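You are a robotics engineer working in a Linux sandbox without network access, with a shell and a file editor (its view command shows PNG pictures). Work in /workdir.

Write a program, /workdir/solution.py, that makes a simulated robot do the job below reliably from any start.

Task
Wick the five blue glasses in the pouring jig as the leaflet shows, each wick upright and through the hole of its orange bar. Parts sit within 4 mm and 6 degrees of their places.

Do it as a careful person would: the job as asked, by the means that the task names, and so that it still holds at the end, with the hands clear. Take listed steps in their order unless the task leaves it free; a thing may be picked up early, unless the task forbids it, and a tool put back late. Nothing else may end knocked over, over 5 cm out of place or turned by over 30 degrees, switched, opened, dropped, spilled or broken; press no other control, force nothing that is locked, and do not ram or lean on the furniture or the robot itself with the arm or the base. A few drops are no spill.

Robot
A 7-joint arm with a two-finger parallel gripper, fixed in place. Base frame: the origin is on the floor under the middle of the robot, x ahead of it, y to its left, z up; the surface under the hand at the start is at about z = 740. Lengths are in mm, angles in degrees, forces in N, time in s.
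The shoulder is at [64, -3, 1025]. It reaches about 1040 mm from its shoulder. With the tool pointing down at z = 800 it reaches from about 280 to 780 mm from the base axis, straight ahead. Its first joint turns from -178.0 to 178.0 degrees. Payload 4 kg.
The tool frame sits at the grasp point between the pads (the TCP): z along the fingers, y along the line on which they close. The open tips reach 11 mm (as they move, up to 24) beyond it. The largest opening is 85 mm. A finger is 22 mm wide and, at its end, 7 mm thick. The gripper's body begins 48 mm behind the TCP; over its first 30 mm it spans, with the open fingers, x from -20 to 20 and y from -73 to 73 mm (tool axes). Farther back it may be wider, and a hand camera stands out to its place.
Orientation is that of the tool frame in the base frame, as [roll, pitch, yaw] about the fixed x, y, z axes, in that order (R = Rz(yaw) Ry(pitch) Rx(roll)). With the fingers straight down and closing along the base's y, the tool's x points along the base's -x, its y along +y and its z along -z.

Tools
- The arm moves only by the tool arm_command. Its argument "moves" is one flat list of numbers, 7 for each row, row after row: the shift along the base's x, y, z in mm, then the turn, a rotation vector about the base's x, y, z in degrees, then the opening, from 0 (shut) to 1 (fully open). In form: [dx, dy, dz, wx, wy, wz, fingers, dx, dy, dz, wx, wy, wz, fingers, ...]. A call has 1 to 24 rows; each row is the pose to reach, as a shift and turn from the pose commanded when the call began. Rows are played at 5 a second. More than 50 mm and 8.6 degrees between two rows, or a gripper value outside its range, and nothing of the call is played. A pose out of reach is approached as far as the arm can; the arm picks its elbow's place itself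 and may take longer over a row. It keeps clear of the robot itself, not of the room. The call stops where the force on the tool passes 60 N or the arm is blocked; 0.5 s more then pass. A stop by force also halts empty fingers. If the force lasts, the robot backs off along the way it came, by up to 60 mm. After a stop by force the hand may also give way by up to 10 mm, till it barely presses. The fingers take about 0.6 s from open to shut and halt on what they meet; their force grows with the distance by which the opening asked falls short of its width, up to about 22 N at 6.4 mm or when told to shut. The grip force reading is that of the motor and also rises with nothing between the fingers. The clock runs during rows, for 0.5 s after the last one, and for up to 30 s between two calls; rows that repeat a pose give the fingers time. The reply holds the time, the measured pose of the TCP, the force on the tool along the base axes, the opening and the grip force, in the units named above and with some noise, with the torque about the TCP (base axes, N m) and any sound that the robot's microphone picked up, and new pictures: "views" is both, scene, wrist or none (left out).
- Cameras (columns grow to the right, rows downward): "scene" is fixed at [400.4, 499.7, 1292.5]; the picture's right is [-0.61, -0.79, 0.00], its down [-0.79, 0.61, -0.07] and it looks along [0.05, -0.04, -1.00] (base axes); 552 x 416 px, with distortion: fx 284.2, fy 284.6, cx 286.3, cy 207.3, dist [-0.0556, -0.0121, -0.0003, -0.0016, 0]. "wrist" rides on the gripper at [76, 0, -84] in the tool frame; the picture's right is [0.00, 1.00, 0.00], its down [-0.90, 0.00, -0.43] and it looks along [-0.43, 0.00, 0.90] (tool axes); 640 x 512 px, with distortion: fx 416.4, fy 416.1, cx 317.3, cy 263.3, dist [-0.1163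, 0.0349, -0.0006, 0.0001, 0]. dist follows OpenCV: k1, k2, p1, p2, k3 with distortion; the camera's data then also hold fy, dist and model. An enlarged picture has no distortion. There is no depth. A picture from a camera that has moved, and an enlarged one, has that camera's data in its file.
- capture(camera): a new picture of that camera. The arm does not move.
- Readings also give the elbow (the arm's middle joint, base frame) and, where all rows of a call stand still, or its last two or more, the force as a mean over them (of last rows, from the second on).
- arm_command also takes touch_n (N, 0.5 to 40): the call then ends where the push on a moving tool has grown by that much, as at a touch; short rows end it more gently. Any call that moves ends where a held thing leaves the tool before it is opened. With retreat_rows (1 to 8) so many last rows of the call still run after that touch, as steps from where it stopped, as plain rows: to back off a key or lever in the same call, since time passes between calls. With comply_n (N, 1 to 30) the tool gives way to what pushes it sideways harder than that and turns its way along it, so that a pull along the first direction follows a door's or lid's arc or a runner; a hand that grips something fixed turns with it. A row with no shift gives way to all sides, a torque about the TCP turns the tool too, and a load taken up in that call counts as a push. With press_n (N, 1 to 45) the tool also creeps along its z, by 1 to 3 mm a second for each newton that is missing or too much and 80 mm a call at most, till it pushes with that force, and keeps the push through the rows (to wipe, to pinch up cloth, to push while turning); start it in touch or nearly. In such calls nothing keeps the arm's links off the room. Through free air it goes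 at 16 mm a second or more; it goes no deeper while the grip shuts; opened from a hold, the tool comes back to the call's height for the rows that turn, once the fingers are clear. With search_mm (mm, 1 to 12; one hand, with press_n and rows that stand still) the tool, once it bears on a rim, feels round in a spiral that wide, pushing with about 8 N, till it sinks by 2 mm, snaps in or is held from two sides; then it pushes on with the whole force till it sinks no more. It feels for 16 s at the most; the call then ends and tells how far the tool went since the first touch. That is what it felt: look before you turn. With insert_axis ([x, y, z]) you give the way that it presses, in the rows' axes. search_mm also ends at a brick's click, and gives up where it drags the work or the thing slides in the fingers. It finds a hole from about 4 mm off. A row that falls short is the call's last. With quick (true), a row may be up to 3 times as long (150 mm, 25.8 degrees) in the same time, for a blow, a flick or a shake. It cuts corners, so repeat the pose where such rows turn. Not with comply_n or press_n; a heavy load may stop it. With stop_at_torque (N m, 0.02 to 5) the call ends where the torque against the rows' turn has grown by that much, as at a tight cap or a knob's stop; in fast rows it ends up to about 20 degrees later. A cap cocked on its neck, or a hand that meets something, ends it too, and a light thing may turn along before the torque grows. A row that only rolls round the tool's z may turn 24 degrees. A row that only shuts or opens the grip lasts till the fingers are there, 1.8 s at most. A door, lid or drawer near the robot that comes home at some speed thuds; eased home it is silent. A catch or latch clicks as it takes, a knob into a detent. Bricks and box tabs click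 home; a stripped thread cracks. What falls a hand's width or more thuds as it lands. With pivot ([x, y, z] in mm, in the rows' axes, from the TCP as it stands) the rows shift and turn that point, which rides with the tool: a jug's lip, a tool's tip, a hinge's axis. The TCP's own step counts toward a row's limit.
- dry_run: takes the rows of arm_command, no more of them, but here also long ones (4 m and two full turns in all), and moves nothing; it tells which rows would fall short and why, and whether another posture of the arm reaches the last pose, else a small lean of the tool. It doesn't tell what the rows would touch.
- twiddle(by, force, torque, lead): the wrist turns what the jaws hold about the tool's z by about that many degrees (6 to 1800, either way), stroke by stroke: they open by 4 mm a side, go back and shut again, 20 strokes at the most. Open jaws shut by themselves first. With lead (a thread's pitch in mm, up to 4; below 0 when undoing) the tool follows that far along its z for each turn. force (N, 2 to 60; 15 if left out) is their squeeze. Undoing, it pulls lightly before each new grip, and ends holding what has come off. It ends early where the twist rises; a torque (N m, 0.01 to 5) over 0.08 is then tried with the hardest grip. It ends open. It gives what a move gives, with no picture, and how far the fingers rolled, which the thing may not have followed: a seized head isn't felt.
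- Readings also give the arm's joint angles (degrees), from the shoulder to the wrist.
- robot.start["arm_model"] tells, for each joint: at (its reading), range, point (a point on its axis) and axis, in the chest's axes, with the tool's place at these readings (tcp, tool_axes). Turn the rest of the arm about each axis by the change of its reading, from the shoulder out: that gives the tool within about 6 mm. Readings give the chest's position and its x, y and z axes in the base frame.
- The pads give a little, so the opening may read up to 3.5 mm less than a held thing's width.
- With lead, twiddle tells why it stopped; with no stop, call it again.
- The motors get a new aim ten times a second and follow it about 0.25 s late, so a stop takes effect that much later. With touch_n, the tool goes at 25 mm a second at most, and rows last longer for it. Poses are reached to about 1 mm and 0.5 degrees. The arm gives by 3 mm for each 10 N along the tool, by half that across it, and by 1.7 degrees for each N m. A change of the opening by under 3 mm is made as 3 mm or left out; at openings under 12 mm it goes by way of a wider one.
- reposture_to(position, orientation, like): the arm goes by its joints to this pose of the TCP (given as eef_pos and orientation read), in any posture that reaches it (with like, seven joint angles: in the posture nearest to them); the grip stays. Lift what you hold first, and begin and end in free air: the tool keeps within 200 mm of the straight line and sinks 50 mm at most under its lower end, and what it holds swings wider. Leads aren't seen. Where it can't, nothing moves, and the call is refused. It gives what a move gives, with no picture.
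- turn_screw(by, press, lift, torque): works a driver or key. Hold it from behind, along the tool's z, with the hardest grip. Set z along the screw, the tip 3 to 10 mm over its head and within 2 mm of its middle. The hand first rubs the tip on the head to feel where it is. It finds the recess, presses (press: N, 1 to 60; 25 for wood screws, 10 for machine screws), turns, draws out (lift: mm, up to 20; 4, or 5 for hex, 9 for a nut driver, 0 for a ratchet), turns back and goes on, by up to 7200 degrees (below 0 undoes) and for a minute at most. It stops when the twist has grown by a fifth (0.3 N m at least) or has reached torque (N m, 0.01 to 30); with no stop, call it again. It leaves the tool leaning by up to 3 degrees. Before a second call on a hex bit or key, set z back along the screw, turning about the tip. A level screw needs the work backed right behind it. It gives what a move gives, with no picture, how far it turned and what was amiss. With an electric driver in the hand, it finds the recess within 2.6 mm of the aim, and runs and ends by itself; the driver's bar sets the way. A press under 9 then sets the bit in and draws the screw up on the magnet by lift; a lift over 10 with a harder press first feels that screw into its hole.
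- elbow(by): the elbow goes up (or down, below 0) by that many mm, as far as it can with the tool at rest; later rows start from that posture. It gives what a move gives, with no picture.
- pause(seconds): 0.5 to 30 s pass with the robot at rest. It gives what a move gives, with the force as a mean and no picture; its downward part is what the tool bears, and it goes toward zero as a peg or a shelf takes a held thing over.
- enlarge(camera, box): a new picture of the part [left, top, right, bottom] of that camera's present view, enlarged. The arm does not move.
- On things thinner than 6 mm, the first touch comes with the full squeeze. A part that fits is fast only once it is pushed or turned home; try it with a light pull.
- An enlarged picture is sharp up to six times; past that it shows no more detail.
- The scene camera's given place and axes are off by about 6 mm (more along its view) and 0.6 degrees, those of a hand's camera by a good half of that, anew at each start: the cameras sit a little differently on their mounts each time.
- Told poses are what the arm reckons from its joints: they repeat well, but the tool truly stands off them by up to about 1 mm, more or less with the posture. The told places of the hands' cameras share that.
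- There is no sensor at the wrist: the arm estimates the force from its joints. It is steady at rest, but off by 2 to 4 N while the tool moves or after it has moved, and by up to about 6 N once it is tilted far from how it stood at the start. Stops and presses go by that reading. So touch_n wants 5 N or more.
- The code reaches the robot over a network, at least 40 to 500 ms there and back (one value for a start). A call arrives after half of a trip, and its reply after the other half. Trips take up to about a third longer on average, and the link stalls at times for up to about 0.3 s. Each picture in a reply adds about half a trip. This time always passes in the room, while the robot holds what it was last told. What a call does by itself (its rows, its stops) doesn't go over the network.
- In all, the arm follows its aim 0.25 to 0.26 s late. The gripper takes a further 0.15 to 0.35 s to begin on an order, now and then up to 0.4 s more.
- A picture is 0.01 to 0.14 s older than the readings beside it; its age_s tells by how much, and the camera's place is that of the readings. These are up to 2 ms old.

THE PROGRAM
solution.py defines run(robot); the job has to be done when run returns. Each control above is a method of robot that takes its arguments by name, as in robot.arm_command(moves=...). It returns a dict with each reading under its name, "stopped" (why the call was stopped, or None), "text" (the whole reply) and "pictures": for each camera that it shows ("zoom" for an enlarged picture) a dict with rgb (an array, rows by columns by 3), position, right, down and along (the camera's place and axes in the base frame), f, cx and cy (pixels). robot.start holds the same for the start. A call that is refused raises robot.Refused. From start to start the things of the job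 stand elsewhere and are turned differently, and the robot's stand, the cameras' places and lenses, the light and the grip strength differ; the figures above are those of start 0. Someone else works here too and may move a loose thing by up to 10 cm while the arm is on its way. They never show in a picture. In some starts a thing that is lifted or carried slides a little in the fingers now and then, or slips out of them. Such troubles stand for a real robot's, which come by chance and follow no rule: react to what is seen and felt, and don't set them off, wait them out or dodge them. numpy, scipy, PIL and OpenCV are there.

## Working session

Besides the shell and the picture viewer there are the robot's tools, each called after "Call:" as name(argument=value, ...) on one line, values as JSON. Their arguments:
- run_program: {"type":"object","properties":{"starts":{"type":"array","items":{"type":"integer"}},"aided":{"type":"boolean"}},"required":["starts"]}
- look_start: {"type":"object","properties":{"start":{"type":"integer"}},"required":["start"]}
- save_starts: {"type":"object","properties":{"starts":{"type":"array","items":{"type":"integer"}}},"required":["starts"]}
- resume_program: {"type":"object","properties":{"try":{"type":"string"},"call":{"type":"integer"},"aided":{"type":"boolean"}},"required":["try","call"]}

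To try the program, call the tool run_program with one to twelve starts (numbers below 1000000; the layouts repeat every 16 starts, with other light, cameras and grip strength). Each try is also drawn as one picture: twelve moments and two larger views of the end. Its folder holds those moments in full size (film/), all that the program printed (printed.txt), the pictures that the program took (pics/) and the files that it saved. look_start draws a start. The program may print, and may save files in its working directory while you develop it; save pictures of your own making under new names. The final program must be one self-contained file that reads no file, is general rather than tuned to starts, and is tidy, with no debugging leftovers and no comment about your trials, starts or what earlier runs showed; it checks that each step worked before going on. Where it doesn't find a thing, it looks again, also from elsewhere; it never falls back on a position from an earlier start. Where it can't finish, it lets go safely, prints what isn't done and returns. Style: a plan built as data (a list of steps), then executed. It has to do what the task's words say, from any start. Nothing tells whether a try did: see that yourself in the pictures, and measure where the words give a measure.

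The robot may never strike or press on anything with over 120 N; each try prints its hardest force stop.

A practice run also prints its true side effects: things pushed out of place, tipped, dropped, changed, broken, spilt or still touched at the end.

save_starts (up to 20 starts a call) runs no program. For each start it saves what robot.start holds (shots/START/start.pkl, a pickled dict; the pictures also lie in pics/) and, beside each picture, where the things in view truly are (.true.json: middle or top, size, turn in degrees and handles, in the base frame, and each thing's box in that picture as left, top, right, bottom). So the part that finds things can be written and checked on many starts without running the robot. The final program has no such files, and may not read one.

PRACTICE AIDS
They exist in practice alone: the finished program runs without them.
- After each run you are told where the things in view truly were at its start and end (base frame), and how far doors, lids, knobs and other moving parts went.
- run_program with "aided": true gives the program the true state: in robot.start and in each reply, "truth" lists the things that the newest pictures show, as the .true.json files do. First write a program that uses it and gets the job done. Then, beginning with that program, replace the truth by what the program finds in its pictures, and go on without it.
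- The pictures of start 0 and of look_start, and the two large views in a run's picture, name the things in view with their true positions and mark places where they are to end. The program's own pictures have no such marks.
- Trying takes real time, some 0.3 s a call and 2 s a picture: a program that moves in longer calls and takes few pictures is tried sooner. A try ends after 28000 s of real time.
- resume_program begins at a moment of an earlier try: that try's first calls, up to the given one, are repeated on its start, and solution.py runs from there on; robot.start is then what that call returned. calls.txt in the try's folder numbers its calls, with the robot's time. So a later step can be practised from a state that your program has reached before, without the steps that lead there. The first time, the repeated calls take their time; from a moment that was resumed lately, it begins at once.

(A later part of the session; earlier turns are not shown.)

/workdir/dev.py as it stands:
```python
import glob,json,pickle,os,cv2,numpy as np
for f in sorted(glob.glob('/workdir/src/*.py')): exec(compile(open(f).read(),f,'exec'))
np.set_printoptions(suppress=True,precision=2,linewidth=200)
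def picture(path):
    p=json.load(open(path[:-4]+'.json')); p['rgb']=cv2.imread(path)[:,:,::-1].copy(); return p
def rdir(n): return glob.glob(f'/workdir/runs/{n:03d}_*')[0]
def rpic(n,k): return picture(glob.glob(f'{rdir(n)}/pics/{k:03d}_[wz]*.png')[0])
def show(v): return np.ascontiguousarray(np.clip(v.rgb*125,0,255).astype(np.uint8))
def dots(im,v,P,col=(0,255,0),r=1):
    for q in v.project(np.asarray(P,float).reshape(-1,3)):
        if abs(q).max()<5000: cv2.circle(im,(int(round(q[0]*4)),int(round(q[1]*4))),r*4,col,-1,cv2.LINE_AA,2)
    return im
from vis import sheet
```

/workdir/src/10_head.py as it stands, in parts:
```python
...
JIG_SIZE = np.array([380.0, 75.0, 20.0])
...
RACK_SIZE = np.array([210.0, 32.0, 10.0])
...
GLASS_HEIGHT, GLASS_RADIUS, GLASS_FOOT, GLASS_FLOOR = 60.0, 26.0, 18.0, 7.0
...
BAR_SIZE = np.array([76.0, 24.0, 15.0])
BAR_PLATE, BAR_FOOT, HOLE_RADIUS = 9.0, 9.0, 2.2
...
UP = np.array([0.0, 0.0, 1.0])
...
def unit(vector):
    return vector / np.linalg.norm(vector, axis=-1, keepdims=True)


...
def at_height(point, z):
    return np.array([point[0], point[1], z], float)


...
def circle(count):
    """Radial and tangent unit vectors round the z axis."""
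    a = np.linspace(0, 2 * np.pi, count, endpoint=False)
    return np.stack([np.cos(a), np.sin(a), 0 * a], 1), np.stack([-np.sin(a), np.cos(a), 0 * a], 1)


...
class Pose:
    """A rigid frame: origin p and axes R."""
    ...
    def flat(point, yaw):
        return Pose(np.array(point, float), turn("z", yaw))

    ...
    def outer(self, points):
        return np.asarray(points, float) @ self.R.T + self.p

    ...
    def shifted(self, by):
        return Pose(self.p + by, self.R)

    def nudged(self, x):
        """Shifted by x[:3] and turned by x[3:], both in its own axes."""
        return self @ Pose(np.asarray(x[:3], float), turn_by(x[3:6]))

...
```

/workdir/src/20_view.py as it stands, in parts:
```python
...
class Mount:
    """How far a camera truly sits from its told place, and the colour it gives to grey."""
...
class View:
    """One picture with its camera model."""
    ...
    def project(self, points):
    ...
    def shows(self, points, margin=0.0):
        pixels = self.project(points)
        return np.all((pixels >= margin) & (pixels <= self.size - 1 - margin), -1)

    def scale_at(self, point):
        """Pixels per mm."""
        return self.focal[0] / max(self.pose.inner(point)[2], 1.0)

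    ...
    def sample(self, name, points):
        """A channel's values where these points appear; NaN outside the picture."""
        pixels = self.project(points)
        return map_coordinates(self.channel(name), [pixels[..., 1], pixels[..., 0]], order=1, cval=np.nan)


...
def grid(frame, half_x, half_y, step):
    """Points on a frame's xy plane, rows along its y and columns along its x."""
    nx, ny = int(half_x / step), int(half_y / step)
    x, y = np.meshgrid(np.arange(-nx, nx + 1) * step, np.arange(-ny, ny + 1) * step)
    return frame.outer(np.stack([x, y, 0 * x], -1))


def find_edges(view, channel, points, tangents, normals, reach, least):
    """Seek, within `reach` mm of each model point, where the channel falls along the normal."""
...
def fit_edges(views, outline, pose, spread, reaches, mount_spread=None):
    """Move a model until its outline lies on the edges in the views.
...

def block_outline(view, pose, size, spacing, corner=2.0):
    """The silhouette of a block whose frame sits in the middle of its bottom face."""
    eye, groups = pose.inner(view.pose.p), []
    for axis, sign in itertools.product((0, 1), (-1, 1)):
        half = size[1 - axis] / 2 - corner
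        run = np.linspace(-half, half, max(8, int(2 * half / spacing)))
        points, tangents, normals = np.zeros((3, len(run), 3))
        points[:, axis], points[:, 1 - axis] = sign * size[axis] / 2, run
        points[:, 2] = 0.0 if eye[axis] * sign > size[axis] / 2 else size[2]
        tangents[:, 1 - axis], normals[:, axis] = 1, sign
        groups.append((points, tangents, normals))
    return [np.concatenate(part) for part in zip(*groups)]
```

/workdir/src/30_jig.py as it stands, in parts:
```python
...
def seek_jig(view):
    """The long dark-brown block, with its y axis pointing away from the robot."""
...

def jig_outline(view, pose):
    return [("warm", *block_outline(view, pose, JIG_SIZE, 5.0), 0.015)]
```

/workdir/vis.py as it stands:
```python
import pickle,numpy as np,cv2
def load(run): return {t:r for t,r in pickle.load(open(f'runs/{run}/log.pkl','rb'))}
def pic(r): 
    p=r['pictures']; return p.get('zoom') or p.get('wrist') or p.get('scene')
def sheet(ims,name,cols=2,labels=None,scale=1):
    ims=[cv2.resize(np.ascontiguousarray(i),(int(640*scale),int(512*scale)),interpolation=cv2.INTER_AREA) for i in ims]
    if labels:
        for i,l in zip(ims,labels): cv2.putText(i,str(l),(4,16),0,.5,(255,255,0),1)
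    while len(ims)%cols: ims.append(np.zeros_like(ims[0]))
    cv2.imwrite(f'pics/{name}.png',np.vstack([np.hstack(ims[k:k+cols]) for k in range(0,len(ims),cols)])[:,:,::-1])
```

Call:
run_program(starts=[0,1,3,5,8,9,13,15], aided=true)

```text
start 0: the program ran to its end; ended at 25 s after 13 calls; force stops 0; side effects: none; picture: runs/007_start0/film.png
truly, at the start (base frame, mm): blue flower glass middle [264.0, 460.0, 770.0], turned -159.0 degrees; long wick middle [623.0, 86.0, 794.0], turned -45.0 degrees; centring bar middle [329.0, 612.0, 747.0], turned 145.0 degrees; blue flower glass middle [146.0, 546.0, 770.0], turned -148.0 degrees; long wick middle [653.0, 116.0, 794.0], turned -45.0 degrees; centring bar middle [284.0, 366.0, 747.0], turned 162.0 degrees; blue flower glass middle [224.0, 705.0, 770.0], turned -52.0 degrees; long wick middle [682.0, 145.0, 794.0], turned -45.0 degrees; centring bar middle [526.0, 166.0, 747.0], turned 113.0 degrees; blue flower glass middle [219.0, 592.0, 770.0], turned 70.0 degrees; long wick middle [712.0, 175.0, 794.0], turned -45.0 degrees; centring bar middle [461.0, 320.0, 747.0], turned 29.0 degrees; blue flower glass middle [369.0, 716.0, 770.0], turned 21.0 degrees; long wick middle [742.0, 205.0, 794.0], turned -45.0 degrees; centring bar middle [744.0, 89.0, 747.0], turned 85.0 degrees; wicking leaflet middle [597.0, 468.0, 883.0], turned -51.0 degrees
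truly, at the end (base frame, mm): blue flower glass middle [264.0, 460.0, 770.0], turned -159.0 degrees; long wick middle [623.0, 86.0, 794.0], turned -45.0 degrees; centring bar middle [329.0, 612.0, 747.0], turned 145.0 degrees; blue flower glass middle [146.0, 546.0, 770.0], turned -148.0 degrees; long wick middle [653.0, 116.0, 794.0], turned -45.0 degrees; centring bar middle [284.0, 366.0, 747.0], turned 162.0 degrees; blue flower glass middle [224.0, 705.0, 770.0], turned -52.0 degrees; long wick middle [682.0, 145.0, 794.0], turned -45.0 degrees; centring bar middle [526.0, 166.0, 747.0], turned 113.0 degrees; blue flower glass middle [219.0, 592.0, 770.0], turned 70.0 degrees; long wick middle [712.0, 175.0, 794.0], turned -45.0 degrees; centring bar middle [461.0, 320.0, 747.0], turned 29.0 degrees; blue flower glass middle [369.0, 716.0, 770.0], turned 21.0 degrees; long wick middle [742.0, 205.0, 794.0], turned -45.0 degrees; centring bar middle [744.0, 89.0, 747.0], turned 85.0 degrees; wicking leaflet middle [597.0, 468.0, 883.0], turned -51.0 degrees

start 1: the program ran to its end; ended at 26 s after 13 calls; force stops 0; side effects: none; picture: runs/007_start1/film.png
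truly, at the start (base frame, mm): blue flower glass middle [284.0, 291.0, 770.0], turned -30.0 degrees; long wick middle [729.0, -91.0, 794.0], turned -45.0 degrees; centring bar middle [285.0, 397.0, 747.0], turned -133.0 degrees; blue flower glass middle [361.0, 351.0, 770.0], turned 37.0 degrees; long wick middle [759.0, -62.0, 794.0], turned -45.0 degrees; centring bar middle [469.0, 508.0, 747.0], turned -77.0 degrees; blue flower glass middle [466.0, 234.0, 770.0], turned 124.0 degrees; long wick middle [788.0, -32.0, 794.0], turned -45.0 degrees; centring bar middle [448.0, 133.0, 747.0], turned -56.0 degrees; blue flower glass middle [422.0, 401.0, 770.0], turned 49.0 degrees; long wick middle [818.0, -2.0, 794.0], turned -45.0 degrees; centring bar middle [583.0, 95.0, 747.0], turned 23.0 degrees; blue flower glass middle [332.0, 448.0, 770.0], turned -11.0 degrees; long wick middle [848.0, 28.0, 794.0], turned -45.0 degrees; centring bar middle [663.0, 30.0, 747.0], turned 46.0 degrees; sealed scent vial middle [113.0, 495.0, 771.0], turned -45.0 degrees
truly, at the end (base frame, mm): blue flower glass middle [284.0, 291.0, 770.0], turned -30.0 degrees; long wick middle [729.0, -91.0, 794.0], turned -45.0 degrees; centring bar middle [285.0, 397.0, 747.0], turned -133.0 degrees; blue flower glass middle [361.0, 351.0, 770.0], turned 37.0 degrees; long wick middle [759.0, -62.0, 794.0], turned -45.0 degrees; centring bar middle [469.0, 508.0, 747.0], turned -77.0 degrees; blue flower glass middle [466.0, 234.0, 770.0], turned 124.0 degrees; long wick middle [788.0, -32.0, 794.0], turned -45.0 degrees; centring bar middle [448.0, 133.0, 747.0], turned -56.0 degrees; blue flower glass middle [422.0, 401.0, 770.0], turned 49.0 degrees; long wick middle [818.0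, -2.0, 794.0], turned -45.0 degrees; centring bar middle [583.0, 95.0, 747.0], turned 23.0 degrees; blue flower glass middle [332.0, 448.0, 770.0], turned -11.0 degrees; long wick middle [848.0, 28.0, 794.0], turned -45.0 degrees; centring bar middle [663.0, 30.0, 747.0], turned 46.0 degrees; wicking leaflet middle [707.0, 284.0, 883.0], turned -52.0 degrees

start 3: the program ran to its end; ended at 27 s after 13 calls; force stops 0; side effects: none; picture: runs/007_start3/film.png
truly, at the start (base frame, mm): blue flower glass middle [532.0, 108.0, 770.0], turned -117.0 degrees; long wick middle [729.0, -20.0, 794.0], turned -45.0 degrees; centring bar middle [316.0, 492.0, 747.0], turned 18.0 degrees; blue flower glass middle [205.0, 485.0, 770.0], turned -133.0 degrees; centring bar middle [654.0, 23.0, 747.0], turned 156.0 degrees; blue flower glass middle [395.0, 605.0, 770.0], turned -165.0 degrees; centring bar middle [482.0, 248.0, 747.0], turned 9.0 degrees; blue flower glass middle [352.0, 287.0, 770.0], turned -25.0 degrees; centring bar middle [835.0, 189.0, 747.0], turned 159.0 degrees; blue flower glass middle [412.0, 364.0, 770.0], turned 8.0 degrees; long wick middle [848.0, 99.0, 794.0], turned -45.0 degrees; centring bar middle [724.0, 101.0, 747.0], turned -80.0 degrees; matchbox middle [56.0, 495.0, 758.0], turned -45.0 degrees; sealed scent vial middle [113.0, 566.0, 771.0], turned -45.0 degrees; candle tin middle [21.0, 587.0, 760.0], turned -45.0 degrees; tin lid middle [-46.0, 520.0, 746.0], turned -45.0 degrees
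truly, at the end (base frame, mm): blue flower glass middle [532.0, 108.0, 770.0], turned -117.0 degrees; long wick middle [729.0, -20.0, 794.0], turned -45.0 degrees; centring bar middle [316.0, 492.0, 747.0], turned 18.0 degrees; blue flower glass middle [205.0, 485.0, 770.0], turned -133.0 degrees; long wick middle [759.0, 9.0, 794.0], turned -45.0 degrees; centring bar middle [654.0, 23.0, 747.0], turned 156.0 degrees; blue flower glass middle [395.0, 605.0, 770.0], turned -165.0 degrees; long wick middle [788.0, 39.0, 794.0], turned -45.0 degrees; centring bar middle [482.0, 248.0, 747.0], turned 9.0 degrees; blue flower glass middle [352.0, 287.0, 770.0], turned -25.0 degrees; long wick middle [818.0, 69.0, 794.0], turned -45.0 degrees; centring bar middle [835.0, 189.0, 747.0], turned 159.0 degrees; blue flower glass middle [412.0, 364.0, 770.0], turned 8.0 degrees; long wick middle [848.0, 99.0, 794.0], turned -45.0 degrees; centring bar middle [724.0, 101.0, 747.0], turned -80.0 degrees; wicking leaflet middle [671.0, 411.0, 883.0], turned -48.0 degrees

start 5: the program ran to its end; ended at 27 s after 13 calls; force stops 0; side effects: none; picture: runs/007_start5/film.png
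truly, at the start (base frame, mm): blue flower glass middle [482.0, 98.0, 770.0], turned -131.0 degrees; long wick middle [501.0, -430.0, 794.0], turned -90.0 degrees; centring bar middle [509.0, 26.0, 747.0], turned -78.0 degrees; blue flower glass middle [565.0, 248.0, 770.0], turned 5.0 degrees; centring bar middle [530.0, -57.0, 747.0], turned 148.0 degrees; blue flower glass middle [614.0, 165.0, 770.0], turned 36.0 degrees; centring bar middle [524.0, -173.0, 747.0], turned 156.0 degrees; blue flower glass middle [726.0, 110.0, 770.0], turned -84.0 degrees; centring bar middle [440.0, -200.0, 747.0], turned 126.0 degrees; blue flower glass middle [777.0, 200.0, 770.0], turned -54.0 degrees; centring bar middle [497.0, -340.0, 747.0], turned 133.0 degrees; sealed scent vial middle [480.0, 420.0, 771.0], turned -90.0 degrees; matchbox middle [390.0, 410.0, 758.0], turned -90.0 degrees; candle tin middle [430.0, 500.0, 760.0], turned -90.0 degrees; votive cup middle [525.0, 500.0, 757.0], turned -90.0 degrees; tin lid middle [335.0, 500.0, 746.0], turned -90.0 degrees
truly, at the end (base frame, mm): blue flower glass middle [482.0, 98.0, 770.0], turned -131.0 degrees; long wick middle [501.0, -430.0, 794.0], turned -90.0 degrees; centring bar middle [509.0, 26.0, 747.0], turned -78.0 degrees; blue flower glass middle [565.0, 248.0, 770.0], turned 5.0 degrees; long wick middle [543.0, -430.0, 794.0], turned -90.0 degrees; centring bar middle [530.0, -57.0, 747.0], turned 148.0 degrees; blue flower glass middle [614.0, 165.0, 770.0], turned 36.0 degrees; long wick middle [585.0, -430.0, 794.0], turned -90.0 degrees; centring bar middle [524.0, -173.0, 747.0], turned 156.0 degrees; blue flower glass middle [726.0, 110.0, 770.0], turned -84.0 degrees; long wick middle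 [627.0, -430.0, 794.0], turned -90.0 degrees; centring bar middle [440.0, -200.0, 747.0], turned 126.0 degrees; blue flower glass middle [777.0, 200.0, 770.0], turned -54.0 degrees; long wick middle [669.0, -430.0, 794.0], turned -90.0 degrees; centring bar middle [497.0, -340.0, 747.0], turned 133.0 degrees; wicking leaflet middle [745.0, -157.0, 883.0], turned -90.0 degrees

start 8: the program ran to its end; ended at 24 s after 13 calls; force stops 0; side effects: none; picture: runs/007_start8/film.png
truly, at the start (base frame, mm): blue flower glass middle [310.0, 372.0, 770.0], turned 134.0 degrees; long wick middle [694.0, 86.0, 794.0], turned -45.0 degrees; centring bar middle [429.0, 299.0, 747.0], turned -116.0 degrees; blue flower glass middle [379.0, 660.0, 770.0], turned -51.0 degrees; long wick middle [723.0, 116.0, 794.0], turned -45.0 degrees; centring bar middle [394.0, 416.0, 747.0], turned -72.0 degrees; blue flower glass middle [220.0, 546.0, 770.0], turned 24.0 degrees; long wick middle [753.0, 145.0, 794.0], turned -45.0 degrees; centring bar middle [470.0, 366.0, 747.0], turned 12.0 degrees; blue flower glass middle [344.0, 514.0, 770.0], turned 169.0 degrees; long wick middle [783.0, 175.0, 794.0], turned -45.0 degrees; centring bar middle [545.0, 268.0, 747.0], turned 6.0 degrees; blue flower glass middle [292.0, 616.0, 770.0], turned 167.0 degrees; long wick middle [812.0, 205.0, 794.0], turned -45.0 degrees; centring bar middle [914.0, 240.0, 747.0], turned 126.0 degrees; wicking leaflet middle [674.0, 443.0, 883.0], turned -45.0 degrees
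truly, at the end (base frame, mm): blue flower glass middle [310.0, 372.0, 770.0], turned 134.0 degrees; long wick middle [694.0, 86.0, 794.0], turned -45.0 degrees; centring bar middle [429.0, 299.0, 747.0], turned -116.0 degrees; blue flower glass middle [379.0, 660.0, 770.0], turned -51.0 degrees; long wick middle [723.0, 116.0, 794.0], turned -45.0 degrees; centring bar middle [394.0, 416.0, 747.0], turned -72.0 degrees; blue flower glass middle [220.0, 546.0, 770.0], turned 24.0 degrees; long wick middle [753.0, 145.0, 794.0], turned -45.0 degrees; centring bar middle [470.0, 366.0, 747.0], turned 12.0 degrees; blue flower glass middle [344.0, 514.0, 770.0], turned 169.0 degrees; long wick middle [783.0, 175.0, 794.0], turned -45.0 degrees; centring bar middle [545.0, 268.0, 747.0], turned 6.0 degrees; blue flower glass middle [292.0, 616.0, 770.0], turned 167.0 degrees; long wick middle [812.0, 205.0, 794.0], turned -45.0 degrees; wicking leaflet middle [674.0, 443.0, 883.0], turned -45.0 degrees

start 9: the program ran to its end; ended at 32 s after 13 calls; force stops 0; side effects: none; picture: runs/007_start9/film.png
truly, at the start (base frame, mm): blue flower glass middle [313.0, 336.0, 770.0], turned -78.0 degrees; long wick middle [764.0, -56.0, 794.0], turned -45.0 degrees; centring bar middle [540.0, 559.0, 747.0], turned -116.0 degrees; blue flower glass middle [240.0, 391.0, 770.0], turned 84.0 degrees; long wick middle [794.0, -26.0, 794.0], turned -45.0 degrees; centring bar middle [485.0, 268.0, 747.0], turned -59.0 degrees; blue flower glass middle [489.0, 412.0, 770.0], turned 147.0 degrees; long wick middle [824.0, 4.0, 794.0], turned -45.0 degrees; centring bar middle [393.0, 254.0, 747.0], turned 143.0 degrees; blue flower glass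 middle [393.0, 442.0, 770.0], turned 61.0 degrees; long wick middle [853.0, 33.0, 794.0], turned -45.0 degrees; centring bar middle [518.0, 146.0, 747.0], turned -55.0 degrees; blue flower glass middle [431.0, 530.0, 770.0], turned 131.0 degrees; long wick middle [883.0, 63.0, 794.0], turned -45.0 degrees; centring bar middle [709.0, 17.0, 747.0], turned -33.0 degrees; wicking leaflet middle [755.0, 329.0, 883.0], turned -42.0 degrees
truly, at the end (base frame, mm): blue flower glass middle [313.0, 336.0, 770.0], turned -78.0 degrees; long wick middle [764.0, -56.0, 794.0], turned -45.0 degrees; centring bar middle [540.0, 559.0, 747.0], turned -116.0 degrees; blue flower glass middle [240.0, 391.0, 770.0], turned 84.0 degrees; long wick middle [794.0, -26.0, 794.0], turned -45.0 degrees; centring bar middle [485.0, 268.0, 747.0], turned -59.0 degrees; blue flower glass middle [489.0, 412.0, 770.0], turned 147.0 degrees; long wick middle [824.0, 4.0, 794.0], turned -45.0 degrees; centring bar middle [393.0, 254.0, 747.0], turned 143.0 degrees; blue flower glass middle [393.0, 442.0, 770.0], turned 61.0 degrees; long wick middle [853.0, 33.0, 794.0], turned -45.0 degrees; centring bar middle [518.0, 146.0, 747.0], turned -55.0 degrees; blue flower glass middle [431.0, 530.0, 770.0], turned 131.0 degrees; long wick middle [883.0, 63.0, 794.0], turned -45.0 degrees; centring bar middle [709.0, 17.0, 747.0], turned -33.0 degrees; wicking leaflet middle [755.0, 329.0, 883.0], turned -42.0 degrees

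start 13: the program ran to its end; ended at 30 s after 13 calls; force stops 0; side effects: none; picture: runs/007_start13/film.png
truly, at the start (base frame, mm): blue flower glass middle [291.0, 452.0, 770.0], turned 23.0 degrees; long wick middle [729.0, 50.0, 794.0], turned -45.0 degrees; centring bar middle [421.0, 500.0, 747.0], turned 138.0 degrees; blue flower glass middle [472.0, 243.0, 770.0], turned 24.0 degrees; long wick middle [759.0, 80.0, 794.0], turned -45.0 degrees; centring bar middle [355.0, 379.0, 747.0], turned 146.0 degrees; blue flower glass middle [234.0, 534.0, 770.0], turned -99.0 degrees; long wick middle [788.0, 110.0, 794.0], turned -45.0 degrees; centring bar middle [639.0, 75.0, 747.0], turned -90.0 degrees; blue flower glass middle [415.0, 588.0, 770.0], turned 38.0 degrees; long wick middle [818.0, 140.0, 794.0], turned -45.0 degrees; centring bar middle [448.0, 334.0, 747.0], turned -51.0 degrees; blue flower glass middle [452.0, 706.0, 770.0], turned 10.0 degrees; long wick middle [848.0, 169.0, 794.0], turned -45.0 degrees; centring bar middle [631.0, 199.0, 747.0], turned -66.0 degrees; matchbox middle [56.0, 566.0, 758.0], turned -45.0 degrees
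truly, at the end (base frame, mm): blue flower glass middle [291.0, 452.0, 770.0], turned 23.0 degrees; long wick middle [729.0, 50.0, 794.0], turned -45.0 degrees; centring bar middle [421.0, 500.0, 747.0], turned 138.0 degrees; blue flower glass middle [472.0, 243.0, 770.0], turned 24.0 degrees; long wick middle [759.0, 80.0, 794.0], turned -45.0 degrees; centring bar middle [355.0, 379.0, 747.0], turned 146.0 degrees; blue flower glass middle [234.0, 534.0, 770.0], turned -99.0 degrees; long wick middle [788.0, 110.0, 794.0], turned -45.0 degrees; centring bar middle [639.0, 75.0, 747.0], turned -90.0 degrees; blue flower glass middle [415.0, 588.0, 770.0], turned 38.0 degrees; long wick middle [818.0, 140.0, 794.0], turned -45.0 degrees; centring bar middle [448.0, 334.0, 747.0], turned -51.0 degrees; blue flower glass middle [452.0, 706.0, 770.0], turned 10.0 degrees; long wick middle [848.0, 169.0, 794.0], turned -45.0 degrees; centring bar middle [631.0, 199.0, 747.0], turned -66.0 degrees; wicking leaflet middle [711.0, 433.0, 883.0], turned -42.0 degrees

start 15: the program ran to its end; ended at 32 s after 13 calls; force stops 0; side effects: none; picture: runs/007_start15/film.png
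truly, at the start (base frame, mm): blue flower glass middle [259.0, 361.0, 770.0], turned 131.0 degrees; centring bar middle [342.0, 475.0, 747.0], turned 149.0 degrees; blue flower glass middle [284.0, 547.0, 770.0], turned 16.0 degrees; centring bar middle [430.0, 226.0, 747.0], turned -35.0 degrees; blue flower glass middle [557.0, 231.0, 770.0], turned -85.0 degrees; centring bar middle [579.0, 139.0, 747.0], turned 126.0 degrees; blue flower glass middle [386.0, 387.0, 770.0], turned -48.0 degrees; centring bar middle [673.0, 41.0, 747.0], turned 93.0 degrees; blue flower glass middle [425.0, 528.0, 770.0], turned -45.0 degrees; centring bar middle [405.0, 291.0, 747.0], turned 141.0 degrees; matchbox middle [56.0, 495.0, 758.0], turned -45.0 degrees; sealed scent vial middle [113.0, 566.0, 771.0], turned -45.0 degrees; candle tin middle [21.0, 587.0, 760.0], turned -45.0 degrees
truly, at the end (base frame, mm): blue flower glass middle [259.0, 361.0, 770.0], turned 131.0 degrees; long wick middle [729.0, -20.0, 794.0], turned -45.0 degrees; centring bar middle [342.0, 475.0, 747.0], turned 149.0 degrees; blue flower glass middle [284.0, 547.0, 770.0], turned 16.0 degrees; long wick middle [759.0, 9.0, 794.0], turned -45.0 degrees; centring bar middle [430.0, 226.0, 747.0], turned -35.0 degrees; blue flower glass middle [557.0, 231.0, 770.0], turned -85.0 degrees; long wick middle [788.0, 39.0, 794.0], turned -45.0 degrees; centring bar middle [579.0, 139.0, 747.0], turned 126.0 degrees; blue flower glass middle [386.0, 387.0, 770.0], turned -48.0 degrees; long wick middle [818.0, 69.0, 794.0], turned -45.0 degrees; centring bar middle [673.0, 41.0, 747.0], turned 93.0 degrees; blue flower glass middle [425.0, 528.0, 770.0], turned -45.0 degrees; long wick middle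 [848.0, 99.0, 794.0], turned -45.0 degrees; centring bar middle [405.0, 291.0, 747.0], turned 141.0 degrees; wicking leaflet middle [669.0, 377.0, 883.0], turned -44.0 degrees
```

```bash
cd /workdir; cat > t2.py <<'E'
from dev import *
ims=[];lab=[]
def views(i,m): return [View(picture(f),m) for f in sorted(glob.glob(f'runs/007_start{i}/pics/*_wrist.png'))]
if __name__=='__main__':
  for i in (0,1,3,5,8,9,13,15):
    m=Mount(np.zeros(6)); V=views(i,m)[1:]
    m.grey=None; V=[View(picture(f),m) for f in [sorted(glob.glob(f'runs/007_start{i}/pics/*_wrist.png'))[k] for k in (2,1,3,4,5)]]
    jig,sc=seek_jig(V[0])
    jig,q=fit_edges(V[:1],jig_outline,jig,[10,10,10,1e-3,1e-3,3],[10,6,3,1.5])
    jig=Pose.flat(at_height(jig.p,740),jig.yaw)
    jig,q2=fit_edges(V,jig_outline,jig,[10,10,50,1e-3,1e-3,3],[12,8,4,2,1.2,1.2],[4,4,8,.5,.5,.5])
    print(i,round(sc,2),round(q,2),round(q2,2),jig.p,round(jig.yaw,2),m.error,m.grey)
    if i in(1,5,8,15): ims+=[show(v) for v in (V[1],V[0],V[2])]; lab+=[i]*3
  sheet(ims,'a',3,lab,.8)
E
time python3 t2.py
```

```text
0 0.92 0.89 0.9 [492.21 378.83 739.07] -44.88 [-1.64 -8.41 -9.53 -1.04  0.06  0.28] [145.   140.98 139.4 ]
1 0.99 0.8 0.9 [597.6  203.07 740.19] -44.91 [ 2.61 -6.15  1.32 -0.98  0.18 -0.17] [175.36 166.36 157.08]
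3 0.93 0.88 0.91 [598.26 272.55 739.01] -44.9 [-0.32 -6.6   1.82 -0.94 -0.29  0.04] [121.72 110.44 103.96]
5 0.99 0.9 0.94 [ 614.51 -129.62  740.37] -90.03 [ 0.92 -6.63  2.92 -0.75 -0.22 -0.33] [122.6  118.92 116.64]
8 0.97 0.89 0.91 [561.41 377.76 739.92] -44.99 [ -1.3  -11.89   2.32  -1.32  -0.03  -0.63] [156.96 158.84 157.88]
9 0.95 0.88 0.92 [633.45 236.7  738.5 ] -44.97 [-0.23 -4.79 -0.65 -1.09  0.04  0.09] [129.68 124.28 118.8 ]
13 0.95 0.82 0.91 [597.61 344.04 739.37] -44.96 [-0.13 -9.35  1.66 -0.73  0.48 -0.33] [122.42 115.4  107.8 ]
15 0.95 0.63 0.87 [596.87 274.67 739.93] -44.84 [ 0.1  -8.18 -1.65 -1.29  0.29  0.15] [125.04 121.4  113.76]
real	0m7.127s
user	0m9.066s
sys	0m0.138s
```

View /workdir/pics/a.png

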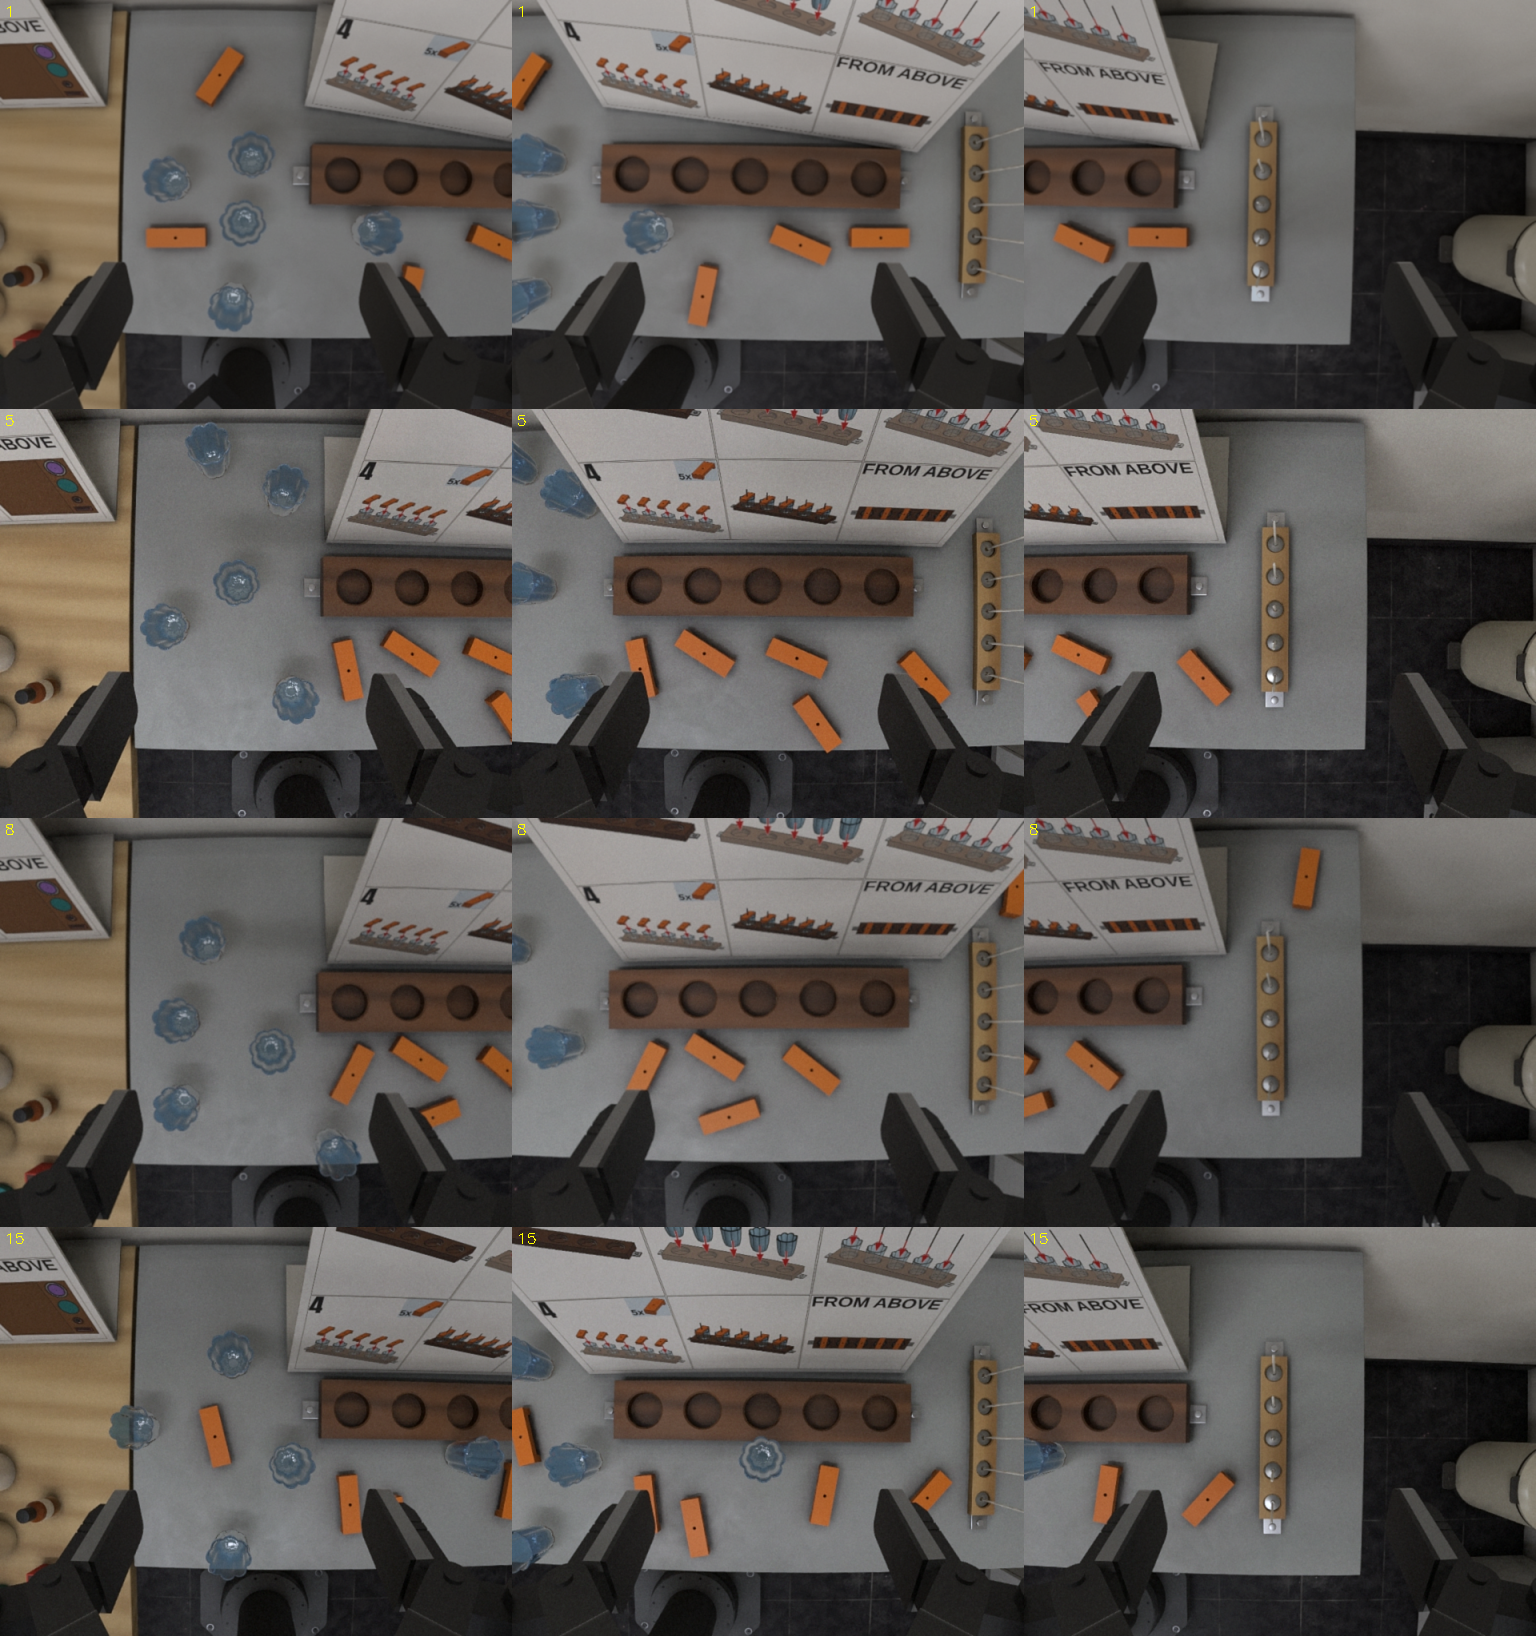

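```bash
cd /workdir; python3 - <<'E'
s=open('src/20_view.py').read()
i=s.index('def block_outline')
s=s[:i]+'''def seek_outline(view, outline, poses, radius, step=1.0):
    """Slide the model level, in each of the poses, to where its outline has the most contrast."""
    best, shifts = (-1.0, poses[0]), int(radius / step)
    eye, centre = view.pose.p, poses[0].outer(outline(view, poses[0])[0][1]).mean(0)
    half = shifts + int(70 / step)
    ground = grid(Pose.flat(centre, 0), (half + 0.5) * step, (half + 0.5) * step, step)
    channel, _, _, _, least = outline(view, poses[0])[0]
    image = view.sample(channel, ground)
    side = max(step, 1.2 / view.scale_at(centre), 0.8)
    for pose in poses:
        _, points, _, normals, _ = outline(view, pose)[0]
        cells = []
        for sign in (-1, 1):
            rays = pose.outer(points + sign * side * normals) - eye
            flat = eye + rays * ((centre[2] - eye[2]) / rays[:, 2:])
            cells.append(np.clip(np.rint((flat - centre)[:, 1::-1] / step).astype(int) + half - shifts,
                                 0, 2 * (half - shifts)))
        score = np.zeros((2 * shifts + 1,) * 2, np.float32)
        for (r0, c0), (r1, c1) in zip(*cells):
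            fall = image[r0:r0 + len(score), c0:c0 + len(score)] - image[r1:r1 + len(score), c1:c1 + len(score)]
            score += np.nan_to_num(np.clip(fall / (5 * least), -1, 1)) / len(points)
        row, column = np.unravel_index(score.argmax(), score.shape)
        if score[row, column] > best[0]:
            best = (float(score[row, column]), pose.shifted(step * np.array([column - shifts, row - shifts, 0.0])))
    return best[1], best[0]


def block_edges(size, spacing):
    """Points on a block's edges and the normals of the two faces that meet there.

    The block's frame sits in the middle of its bottom face.
    """
    edges, axes = [], np.eye(3)
    for along in range(3):
        first, second = np.delete(np.arange(3), along)
        half = size[along] / 2 - 2.0
        run = np.linspace(-half, half, max(2, int(2 * half / spacing)))
        for one, other in itertools.product((-1, 1), repeat=2):
            middle = (one * axes[first] + other * axes[second] + UP) * size / 2
            edges += [(middle + step * axes[along], one * axes[first], other * axes[second]) for step in run]
    return np.array(edges)


def silhouette(view, pose, edges):
    """Points, tangents and outward normals of the edges that bound the model in this view."""
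    sight = unit(pose.inner(view.pose.p) - edges[:, 0])
    facing = np.sum(edges[:, 1:] * sight[:, None], 2) > 0
    edges, sight = edges[facing[:, 0] != facing[:, 1]], sight[facing[:, 0] != facing[:, 1]]
    tangents = np.cross(edges[:, 1], edges[:, 2])
    normals = unit(np.cross(tangents, sight))
    return edges[:, 0], tangents, normals * np.sign(np.sum(normals * (edges[:, 1] + edges[:, 2]), 1))[:, None]
'''
open('src/20_view.py','w').write(s)
s=open('src/30_jig.py').read()
s=s[:s.index('def jig_outline')]+'''def jig_outline(view, pose):
    return [("warm", *silhouette(view, pose, block_edges(JIG_SIZE, 4.0)), 0.012)]


def rack_outline(view, pose):
    return [("warm", *silhouette(view, pose, block_edges(RACK_SIZE, 3.0)), 0.012)]
'''
open('src/30_jig.py','w').write(s)
E
cat > src/40_parts.py <<'E'


# ---------------------------------------------------------------- what the parts look like

def bar_edges():
    """A block with a gap between its two feet."""
    edges = block_edges(BAR_SIZE, 2.0)
    x, z = np.abs(edges[:, 0, 0]), edges[:, 0, 2]
    feet = BAR_SIZE[0] / 2 - BAR_FOOT
    edges[(z == 0) & (x < feet - 3), 0, 2] = BAR_SIZE[2] - BAR_PLATE
    return edges[(z > 0) | (x > feet + 3)]


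BAR_EDGES = bar_edges()


def bar_outline(view, pose):
    groups = [("warm", *silhouette(view, pose, BAR_EDGES), 0.03)]
    if view.scale_at(pose.p) > 2 and pose.tilt < 30:
        radial, tangents = circle(16)
        far_wall = radial @ pose.inner(view.pose.p) < 0
        rim = radial * HOLE_RADIUS + np.outer(BAR_SIZE[2] - 1.5 * far_wall, UP)
        groups.append(("warm", rim, tangents, -radial, 0.02))
    return groups


def rim_curve(count=96, shape=(22.2, 3.6, 3.0, 0.8)):
    """The outer edge of a glass's rim: eight petals, one of them on the x axis."""
    inner, bulge, drop, power = shape
    angle = (np.arange(count) + 0.5) * 2 * np.pi / count

    def curve(angle):
        petal = np.abs(np.cos(4 * angle)) ** power
        radius = inner + bulge * petal
        return np.stack([radius * np.cos(angle), radius * np.sin(angle), GLASS_HEIGHT - 0.5 - drop * (1 - petal)], 1)

    tangents = unit(curve(angle + 0.01) - curve(angle - 0.01))
    return curve(angle), tangents, unit(np.cross(tangents, UP))


RIM = rim_curve()


def glass_outline(view, pose):
    return [("cold", *RIM, 0.008)]
E
cat > t3.py <<'E'
from dev import *
import dev
from vis import load,pic
def multi(V,items,m,extra0,setter,reaches,free=True):
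    # items: (outline,pose,spread); joint fit
    n=len(items); x=np.r_[m.error,np.zeros(6*n),extra0]; x0=x.copy(); x0[:6]=0
    sp=np.r_[[4,4,8,.5,.5,.5],np.concatenate([i[2] for i in items]),np.ones(len(extra0))*3]
    for reach in reaches:
        M=[]
        for k,(ol,pose,_) in enumerate(items):
            mv=pose.nudged(x[6+6*k:12+6*k])
            for v in V:
                for g,(ch,P,T,N,le) in enumerate(ol(v,mv)):
                    t,a,f,s=find_edges(v,ch,mv.outer(P),T@mv.R.T,N@mv.R.T,reach,le)
                    if f.sum()>5: M.append((k,v,P[f],t[f],a[f],g))
        def mis(x):
            if free: m.error=x[:6].copy()
            return [np.sum((v.project(items[k][1].nudged(x[6+6*k:12+6*k]).outer(setter(k,P,x[6+6*n:],g)))-t)*a,1) for k,v,P,t,a,g in M]
        x=least_squares(lambda x:np.r_[np.concatenate(mis(x))/max(.3,reach/5),(x-x0)/sp],x,loss='soft_l1',x_scale=sp,max_nfev=10).x
    r=mis(x)
    return [items[k][1].nudged(x[6+6*k:12+6*k]) for k in range(n)],x[6+6*n:],np.median(np.abs(np.concatenate(r)))
if __name__=='__main__':
  for run,tags,bars in (('005_start2',lambda L:[t for t in L if t[0] in 'cj' or t in('w0','w1','w0z','w1z','g0','g1','g2')],[[519,181,70],[437,287,83],[283,421,134],[558,44,-35]]),('004_start0',lambda L:['s0','s1','s2','j0','j1','j1z','j2','j2z','j3','j3z','b0','b0z','b1','b1z'],[[526,166,23],[461,320,119],[284,366,72],[329,612,55]])):
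    L=load(run); m=Mount(np.zeros(6)); V=[View(pic(L[t]),m) for t in tags(L)]
    fl=[10,10,20,1e-3,1e-3,3]
    items=[(bar_outline,Pose.flat([x,y,740],a),fl) for x,y,a in bars]
    def setter(k,P,e,g):
        if g: return P
        Q=P*[1+e[0]/76,1+e[1]/24,1]; Q[np.isclose(P[:,2],6),2]+=e[2]; Q[P[:,2]==0,2]+=e[3]; return Q
    P,e,r=multi(V,items,m,np.zeros(4),setter,[9,6,3,1.5,1,1])
    print(m.error,[(p.p,round(p.yaw,1)) for p in P],e,r)
    items=[(jig_outline,Pose.flat([492,378,740],-45),fl),(rack_outline,Pose.flat([682.5,145.5,740],45),fl)]
    def setter(k,P,e,g):
        S=(JIG_SIZE,RACK_SIZE)[k]; return P*(1+e[3*k:3*k+3]/S)
    P,e,r=multi(V,items,m,np.zeros(6),setter,[9,6,4,3,2,2],False)
    print([(p.p,round(p.yaw,1)) for p in P],JIG_SIZE+e[:3],RACK_SIZE+e[3:],r)
E
time python3 t3.py
```

```text
[-1.82 -2.64 -0.45  0.07  0.1  -0.28] [(array([519.44, 179.59, 737.27]), 69.7), (array([438.06, 286.35, 737.25]), 82.5), (array([283.63, 420.23, 737.03]), 133.7), (array([558.4 ,  43.49, 737.4 ]), -35.1)] [-0.22  0.19 -0.11  1.08] 0.20370158916809844
[(array([492.54, 377.62, 738.27]), -45.1), (array([683.29, 144.05, 738.85]), 45.0)] [379.61  74.94  18.64] [210.44  34.12   8.27] 0.15649751535022546
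[ -1.08  -3.03 -11.1   -0.26   0.13   0.3 ] [(array([528.14, 165.25, 737.76]), 22.8), (array([463.21, 319.44, 737.99]), 118.9), (array([285.79, 365.51, 737.5 ]), 71.7), (array([330.67, 612.33, 736.06]), 55.2)] [0.19 0.59 1.06 1.32] 0.2651295381819407
[(array([493.7 , 378.53, 738.47]), -44.9), (array([684.53, 144.83, 740.22]), 45.1)] [380.04  75.35  18.73] [210.72  34.63   7.62] 0.23084731764484467
real	0m13.536s
user	0m19.813s
sys	0m0.260s
```

```bash
cd /workdir; sed -i 's/fl=\[10,10,20,1e-3,1e-3,3\]/fl=[10,10,1e-3,1e-3,1e-3,3]/' t3.py; python3 t3.py; cat > t4.py <<'E'
from dev import *
from vis import load,pic
from scipy.optimize import minimize
L=load('005_start2'); L6=load('006_start2')
import sys
m=Mount(np.array(eval(sys.argv[1]))); View(pic(L['c0']),m)
V=[View(pic(L[t]),m) for t in('g0z','g1z','g2z')]+[View(pic(L6[t]),m) for t in('gsz','wsz','wh2z')]
G=[[289,524,740]]*3+[[492.3,377.7,746.3]]*3
ims=[];P=[]
for v,g in zip(V,G):
    p,s=seek_outline(v,glass_outline,[Pose.flat(g,a) for a in range(0,45,5)],15)
    p,q=fit_edges([v],glass_outline,p,[5,5,1e-3,1e-3,1e-3,5],[2,1.2,1]); print(p.p,round(p.yaw,1),round(s,2),round(q,2)); P.append(p)
sh=np.array([22.2,3.6,3.0,0.8,0])
for it in range(5):
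    def cur(sh): c=rim_curve(96,sh[:4]); return c[0]+[0,0,sh[4]],c[1],c[2]
    c=cur(sh); M=[find_edges(v,'cold',p.outer(c[0]),c[1]@p.R.T,c[2]@p.R.T,1.3,.008) for v,p in zip(V,P)]
    def res(x): 
        c=cur(x[:5])[0]; return np.concatenate([np.sum((v.project(p.nudged([x[5+3*k],x[6+3*k],0,0,0,x[7+3*k]]).outer(c[f]))-t[f])*a[f],1) for k,(v,p,(t,a,f,_)) in enumerate(zip(V,P,M))])/.2
    x=least_squares(res,np.r_[sh,np.zeros(18)],loss='cauchy').x; sh=x[:5]; P=[p.nudged([x[5+3*k],x[6+3*k],0,0,0,x[7+3*k]]) for k,p in enumerate(P)]
print(sh,np.median(abs(res(np.r_[sh,np.zeros(18)])))*.2,[(p.p[:2],round(p.yaw,1)) for p in P])
sheet([dots(show(v),v,p.outer(cur(sh)[0]),(255,255,0)) for v,p in zip(V,P)],'a',3,None,.8)
E
```

```text
[-1.64 -1.26 -2.88  0.17  0.06 -0.29] [(array([519.34, 179.59, 740.  ]), 69.7), (array([437.9 , 286.33, 740.  ]), 82.5), (array([283.48, 420.19, 740.  ]), 133.7), (array([558.29,  43.46, 740.  ]), -35.0)] [-0.39  0.03 -0.56  0.49] 0.27402218613514717
[(array([492.42, 377.61, 740.  ]), -45.0), (array([683.27, 143.96, 740.  ]), 45.0)] [379.29  74.79  19.4 ] [210.4   33.61   9.62] 0.24882600710957925
[  0.66  -3.93 -13.58  -0.38   0.11   0.31] [(array([529.13, 163.92, 740.  ]), 22.7), (array([464.31, 318.33, 740.  ]), 118.8), (array([286.84, 364.48, 740.  ]), 71.7), (array([331.92, 610.47, 740.  ]), 55.2)] [0.24 0.48 0.76 1.39] 0.31685012256773465
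[(array([494.9 , 377.64, 740.  ]), -44.9), (array([686.16, 143.06, 740.  ]), 45.1)] [380.76  75.55  18.75] [210.77  33.61   9.56] 0.2622778856128381
```

```bash
cd /workdir; cat > t5.py <<'E'
from dev import *
from vis import load,pic
for run,tags,bars in (('005_start2',lambda L:[t for t in L if t[0] in 'cj' or t in('w0','w1','w0z','w1z','g0','g1','g2')],[[519,181,70],[437,287,83],[283,421,134],[558,44,-35]]),('004_start0',lambda L:['s0','s1','s2','j0','j1','j1z','j2','j2z','j3','j3z','b0','b0z','b1','b1z'],[[526,166,23],[461,320,119],[284,366,72],[329,612,55]])):
    L=load(run); m=Mount(np.zeros(6)); T=tags(L); V=[View(pic(L[t]),m) for t in T]
    from t3 import multi
    items=[(bar_outline,Pose.flat([x,y,740],a),[10,10,20,1e-3,1e-3,3]) for x,y,a in bars]+[(jig_outline,Pose.flat([492,378,740],-45),[10,10,20,1e-3,1e-3,3])]
    P,e,r=multi(V,items,m,np.zeros(1),lambda k,P,e,g:P,[9,6,3,1.5,1,1])
    # hole centres per view, as points
    obs=[]
    for t,v in zip(T,V):
        for k,p in enumerate(P[:4]):
            if not v.shows(p.outer([[40,14,15],[-40,-14,15],[40,-14,15],[-40,14,15]])).all(): continue
            q,s=fit_edges([v],bar_outline,p,[3,3,1e-3,1e-3,1e-3,2],[1.5,1])
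            if s>.8: obs.append((v,k,v.project(q.outer([0,0,15])),v.scale_at(q.p),t))
    F0={id(v):v.focal.copy() for v in V}; T0={id(v):v.told for v in V}
    for name,sp in (('z',[20,1e-5,1e-5]),('fix',[1e-4,1e-5,1e-5]),('f',[1e-4,.05,1e-5]),('zf',[20,.05,1e-5])):
        x0=np.r_[np.zeros(6),np.ravel([p.p[:2] for p in P[:4]]),755,0,0]; S=np.r_[4,4,8,.5,.5,.5,[20]*8,sp]
        def res(x):
            m.error=x[:6]
            for v in V: v.focal=F0[id(v)]*(1+x[15])
            return np.concatenate([(v.project([x[6+2*k],x[7+2*k],x[14]])-u)/s for v,k,u,s,t in obs])
        x=least_squares(lambda x:np.r_[res(x)/.3,(x-x0)/S],x0,x_scale=S).x
        print(name,len(obs),x[:6],x[6:14],round(x[14],1),round(x[15]*100,2),'rms',res(x).std().round(2))
E
python3 t5.py
```

```text
z 32 [-2.02 -2.53 -0.19  0.09  0.14 -0.3 ] [519.43 179.59 438.05 286.31 283.75 420.26 558.63  43.56] 752.5 -0.0 rms 0.2
fix 32 [-1.92 -0.74 -2.69  0.28  0.12 -0.32] [519.33 179.6  437.95 286.39 283.61 420.12 558.6   43.66] 755.0 -0.0 rms 0.3
f 32 [-1.86 -0.57 -0.1   0.32  0.1  -0.31] [519.32 179.6  437.96 286.41 283.59 420.18 558.58  43.64] 755.0 -0.88 rms 0.28
zf 32 [-2.   -2.43  0.38  0.11  0.13 -0.3 ] [519.43 179.59 438.05 286.31 283.74 420.26 558.63  43.56] 752.5 -0.22 rms 0.2
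z 9 [ -0.04  -2.59 -10.93  -0.23   0.06   0.14] [528.12 164.48 463.4  318.74 286.19 364.85 330.71 610.26] 753.7 -0.0 rms 0.11
fix 9 [  1.37  -3.3  -12.34  -0.36   0.08   0.14] [528.92 163.21 464.43 317.69 287.11 363.44 331.63 608.83] 755.0 -0.0 rms 0.1
f 9 [ 1.12 -2.83 -9.27 -0.28  0.24  0.12] [528.88 162.86 464.58 317.31 288.02 361.75 331.39 610.28] 755.0 -1.43 rms 0.12
zf 9 [-0.2  -2.21 -8.26 -0.16  0.2   0.13] [528.12 164.11 463.58 318.35 287.05 363.27 330.55 611.48] 753.8 -1.27 rms 0.12
```

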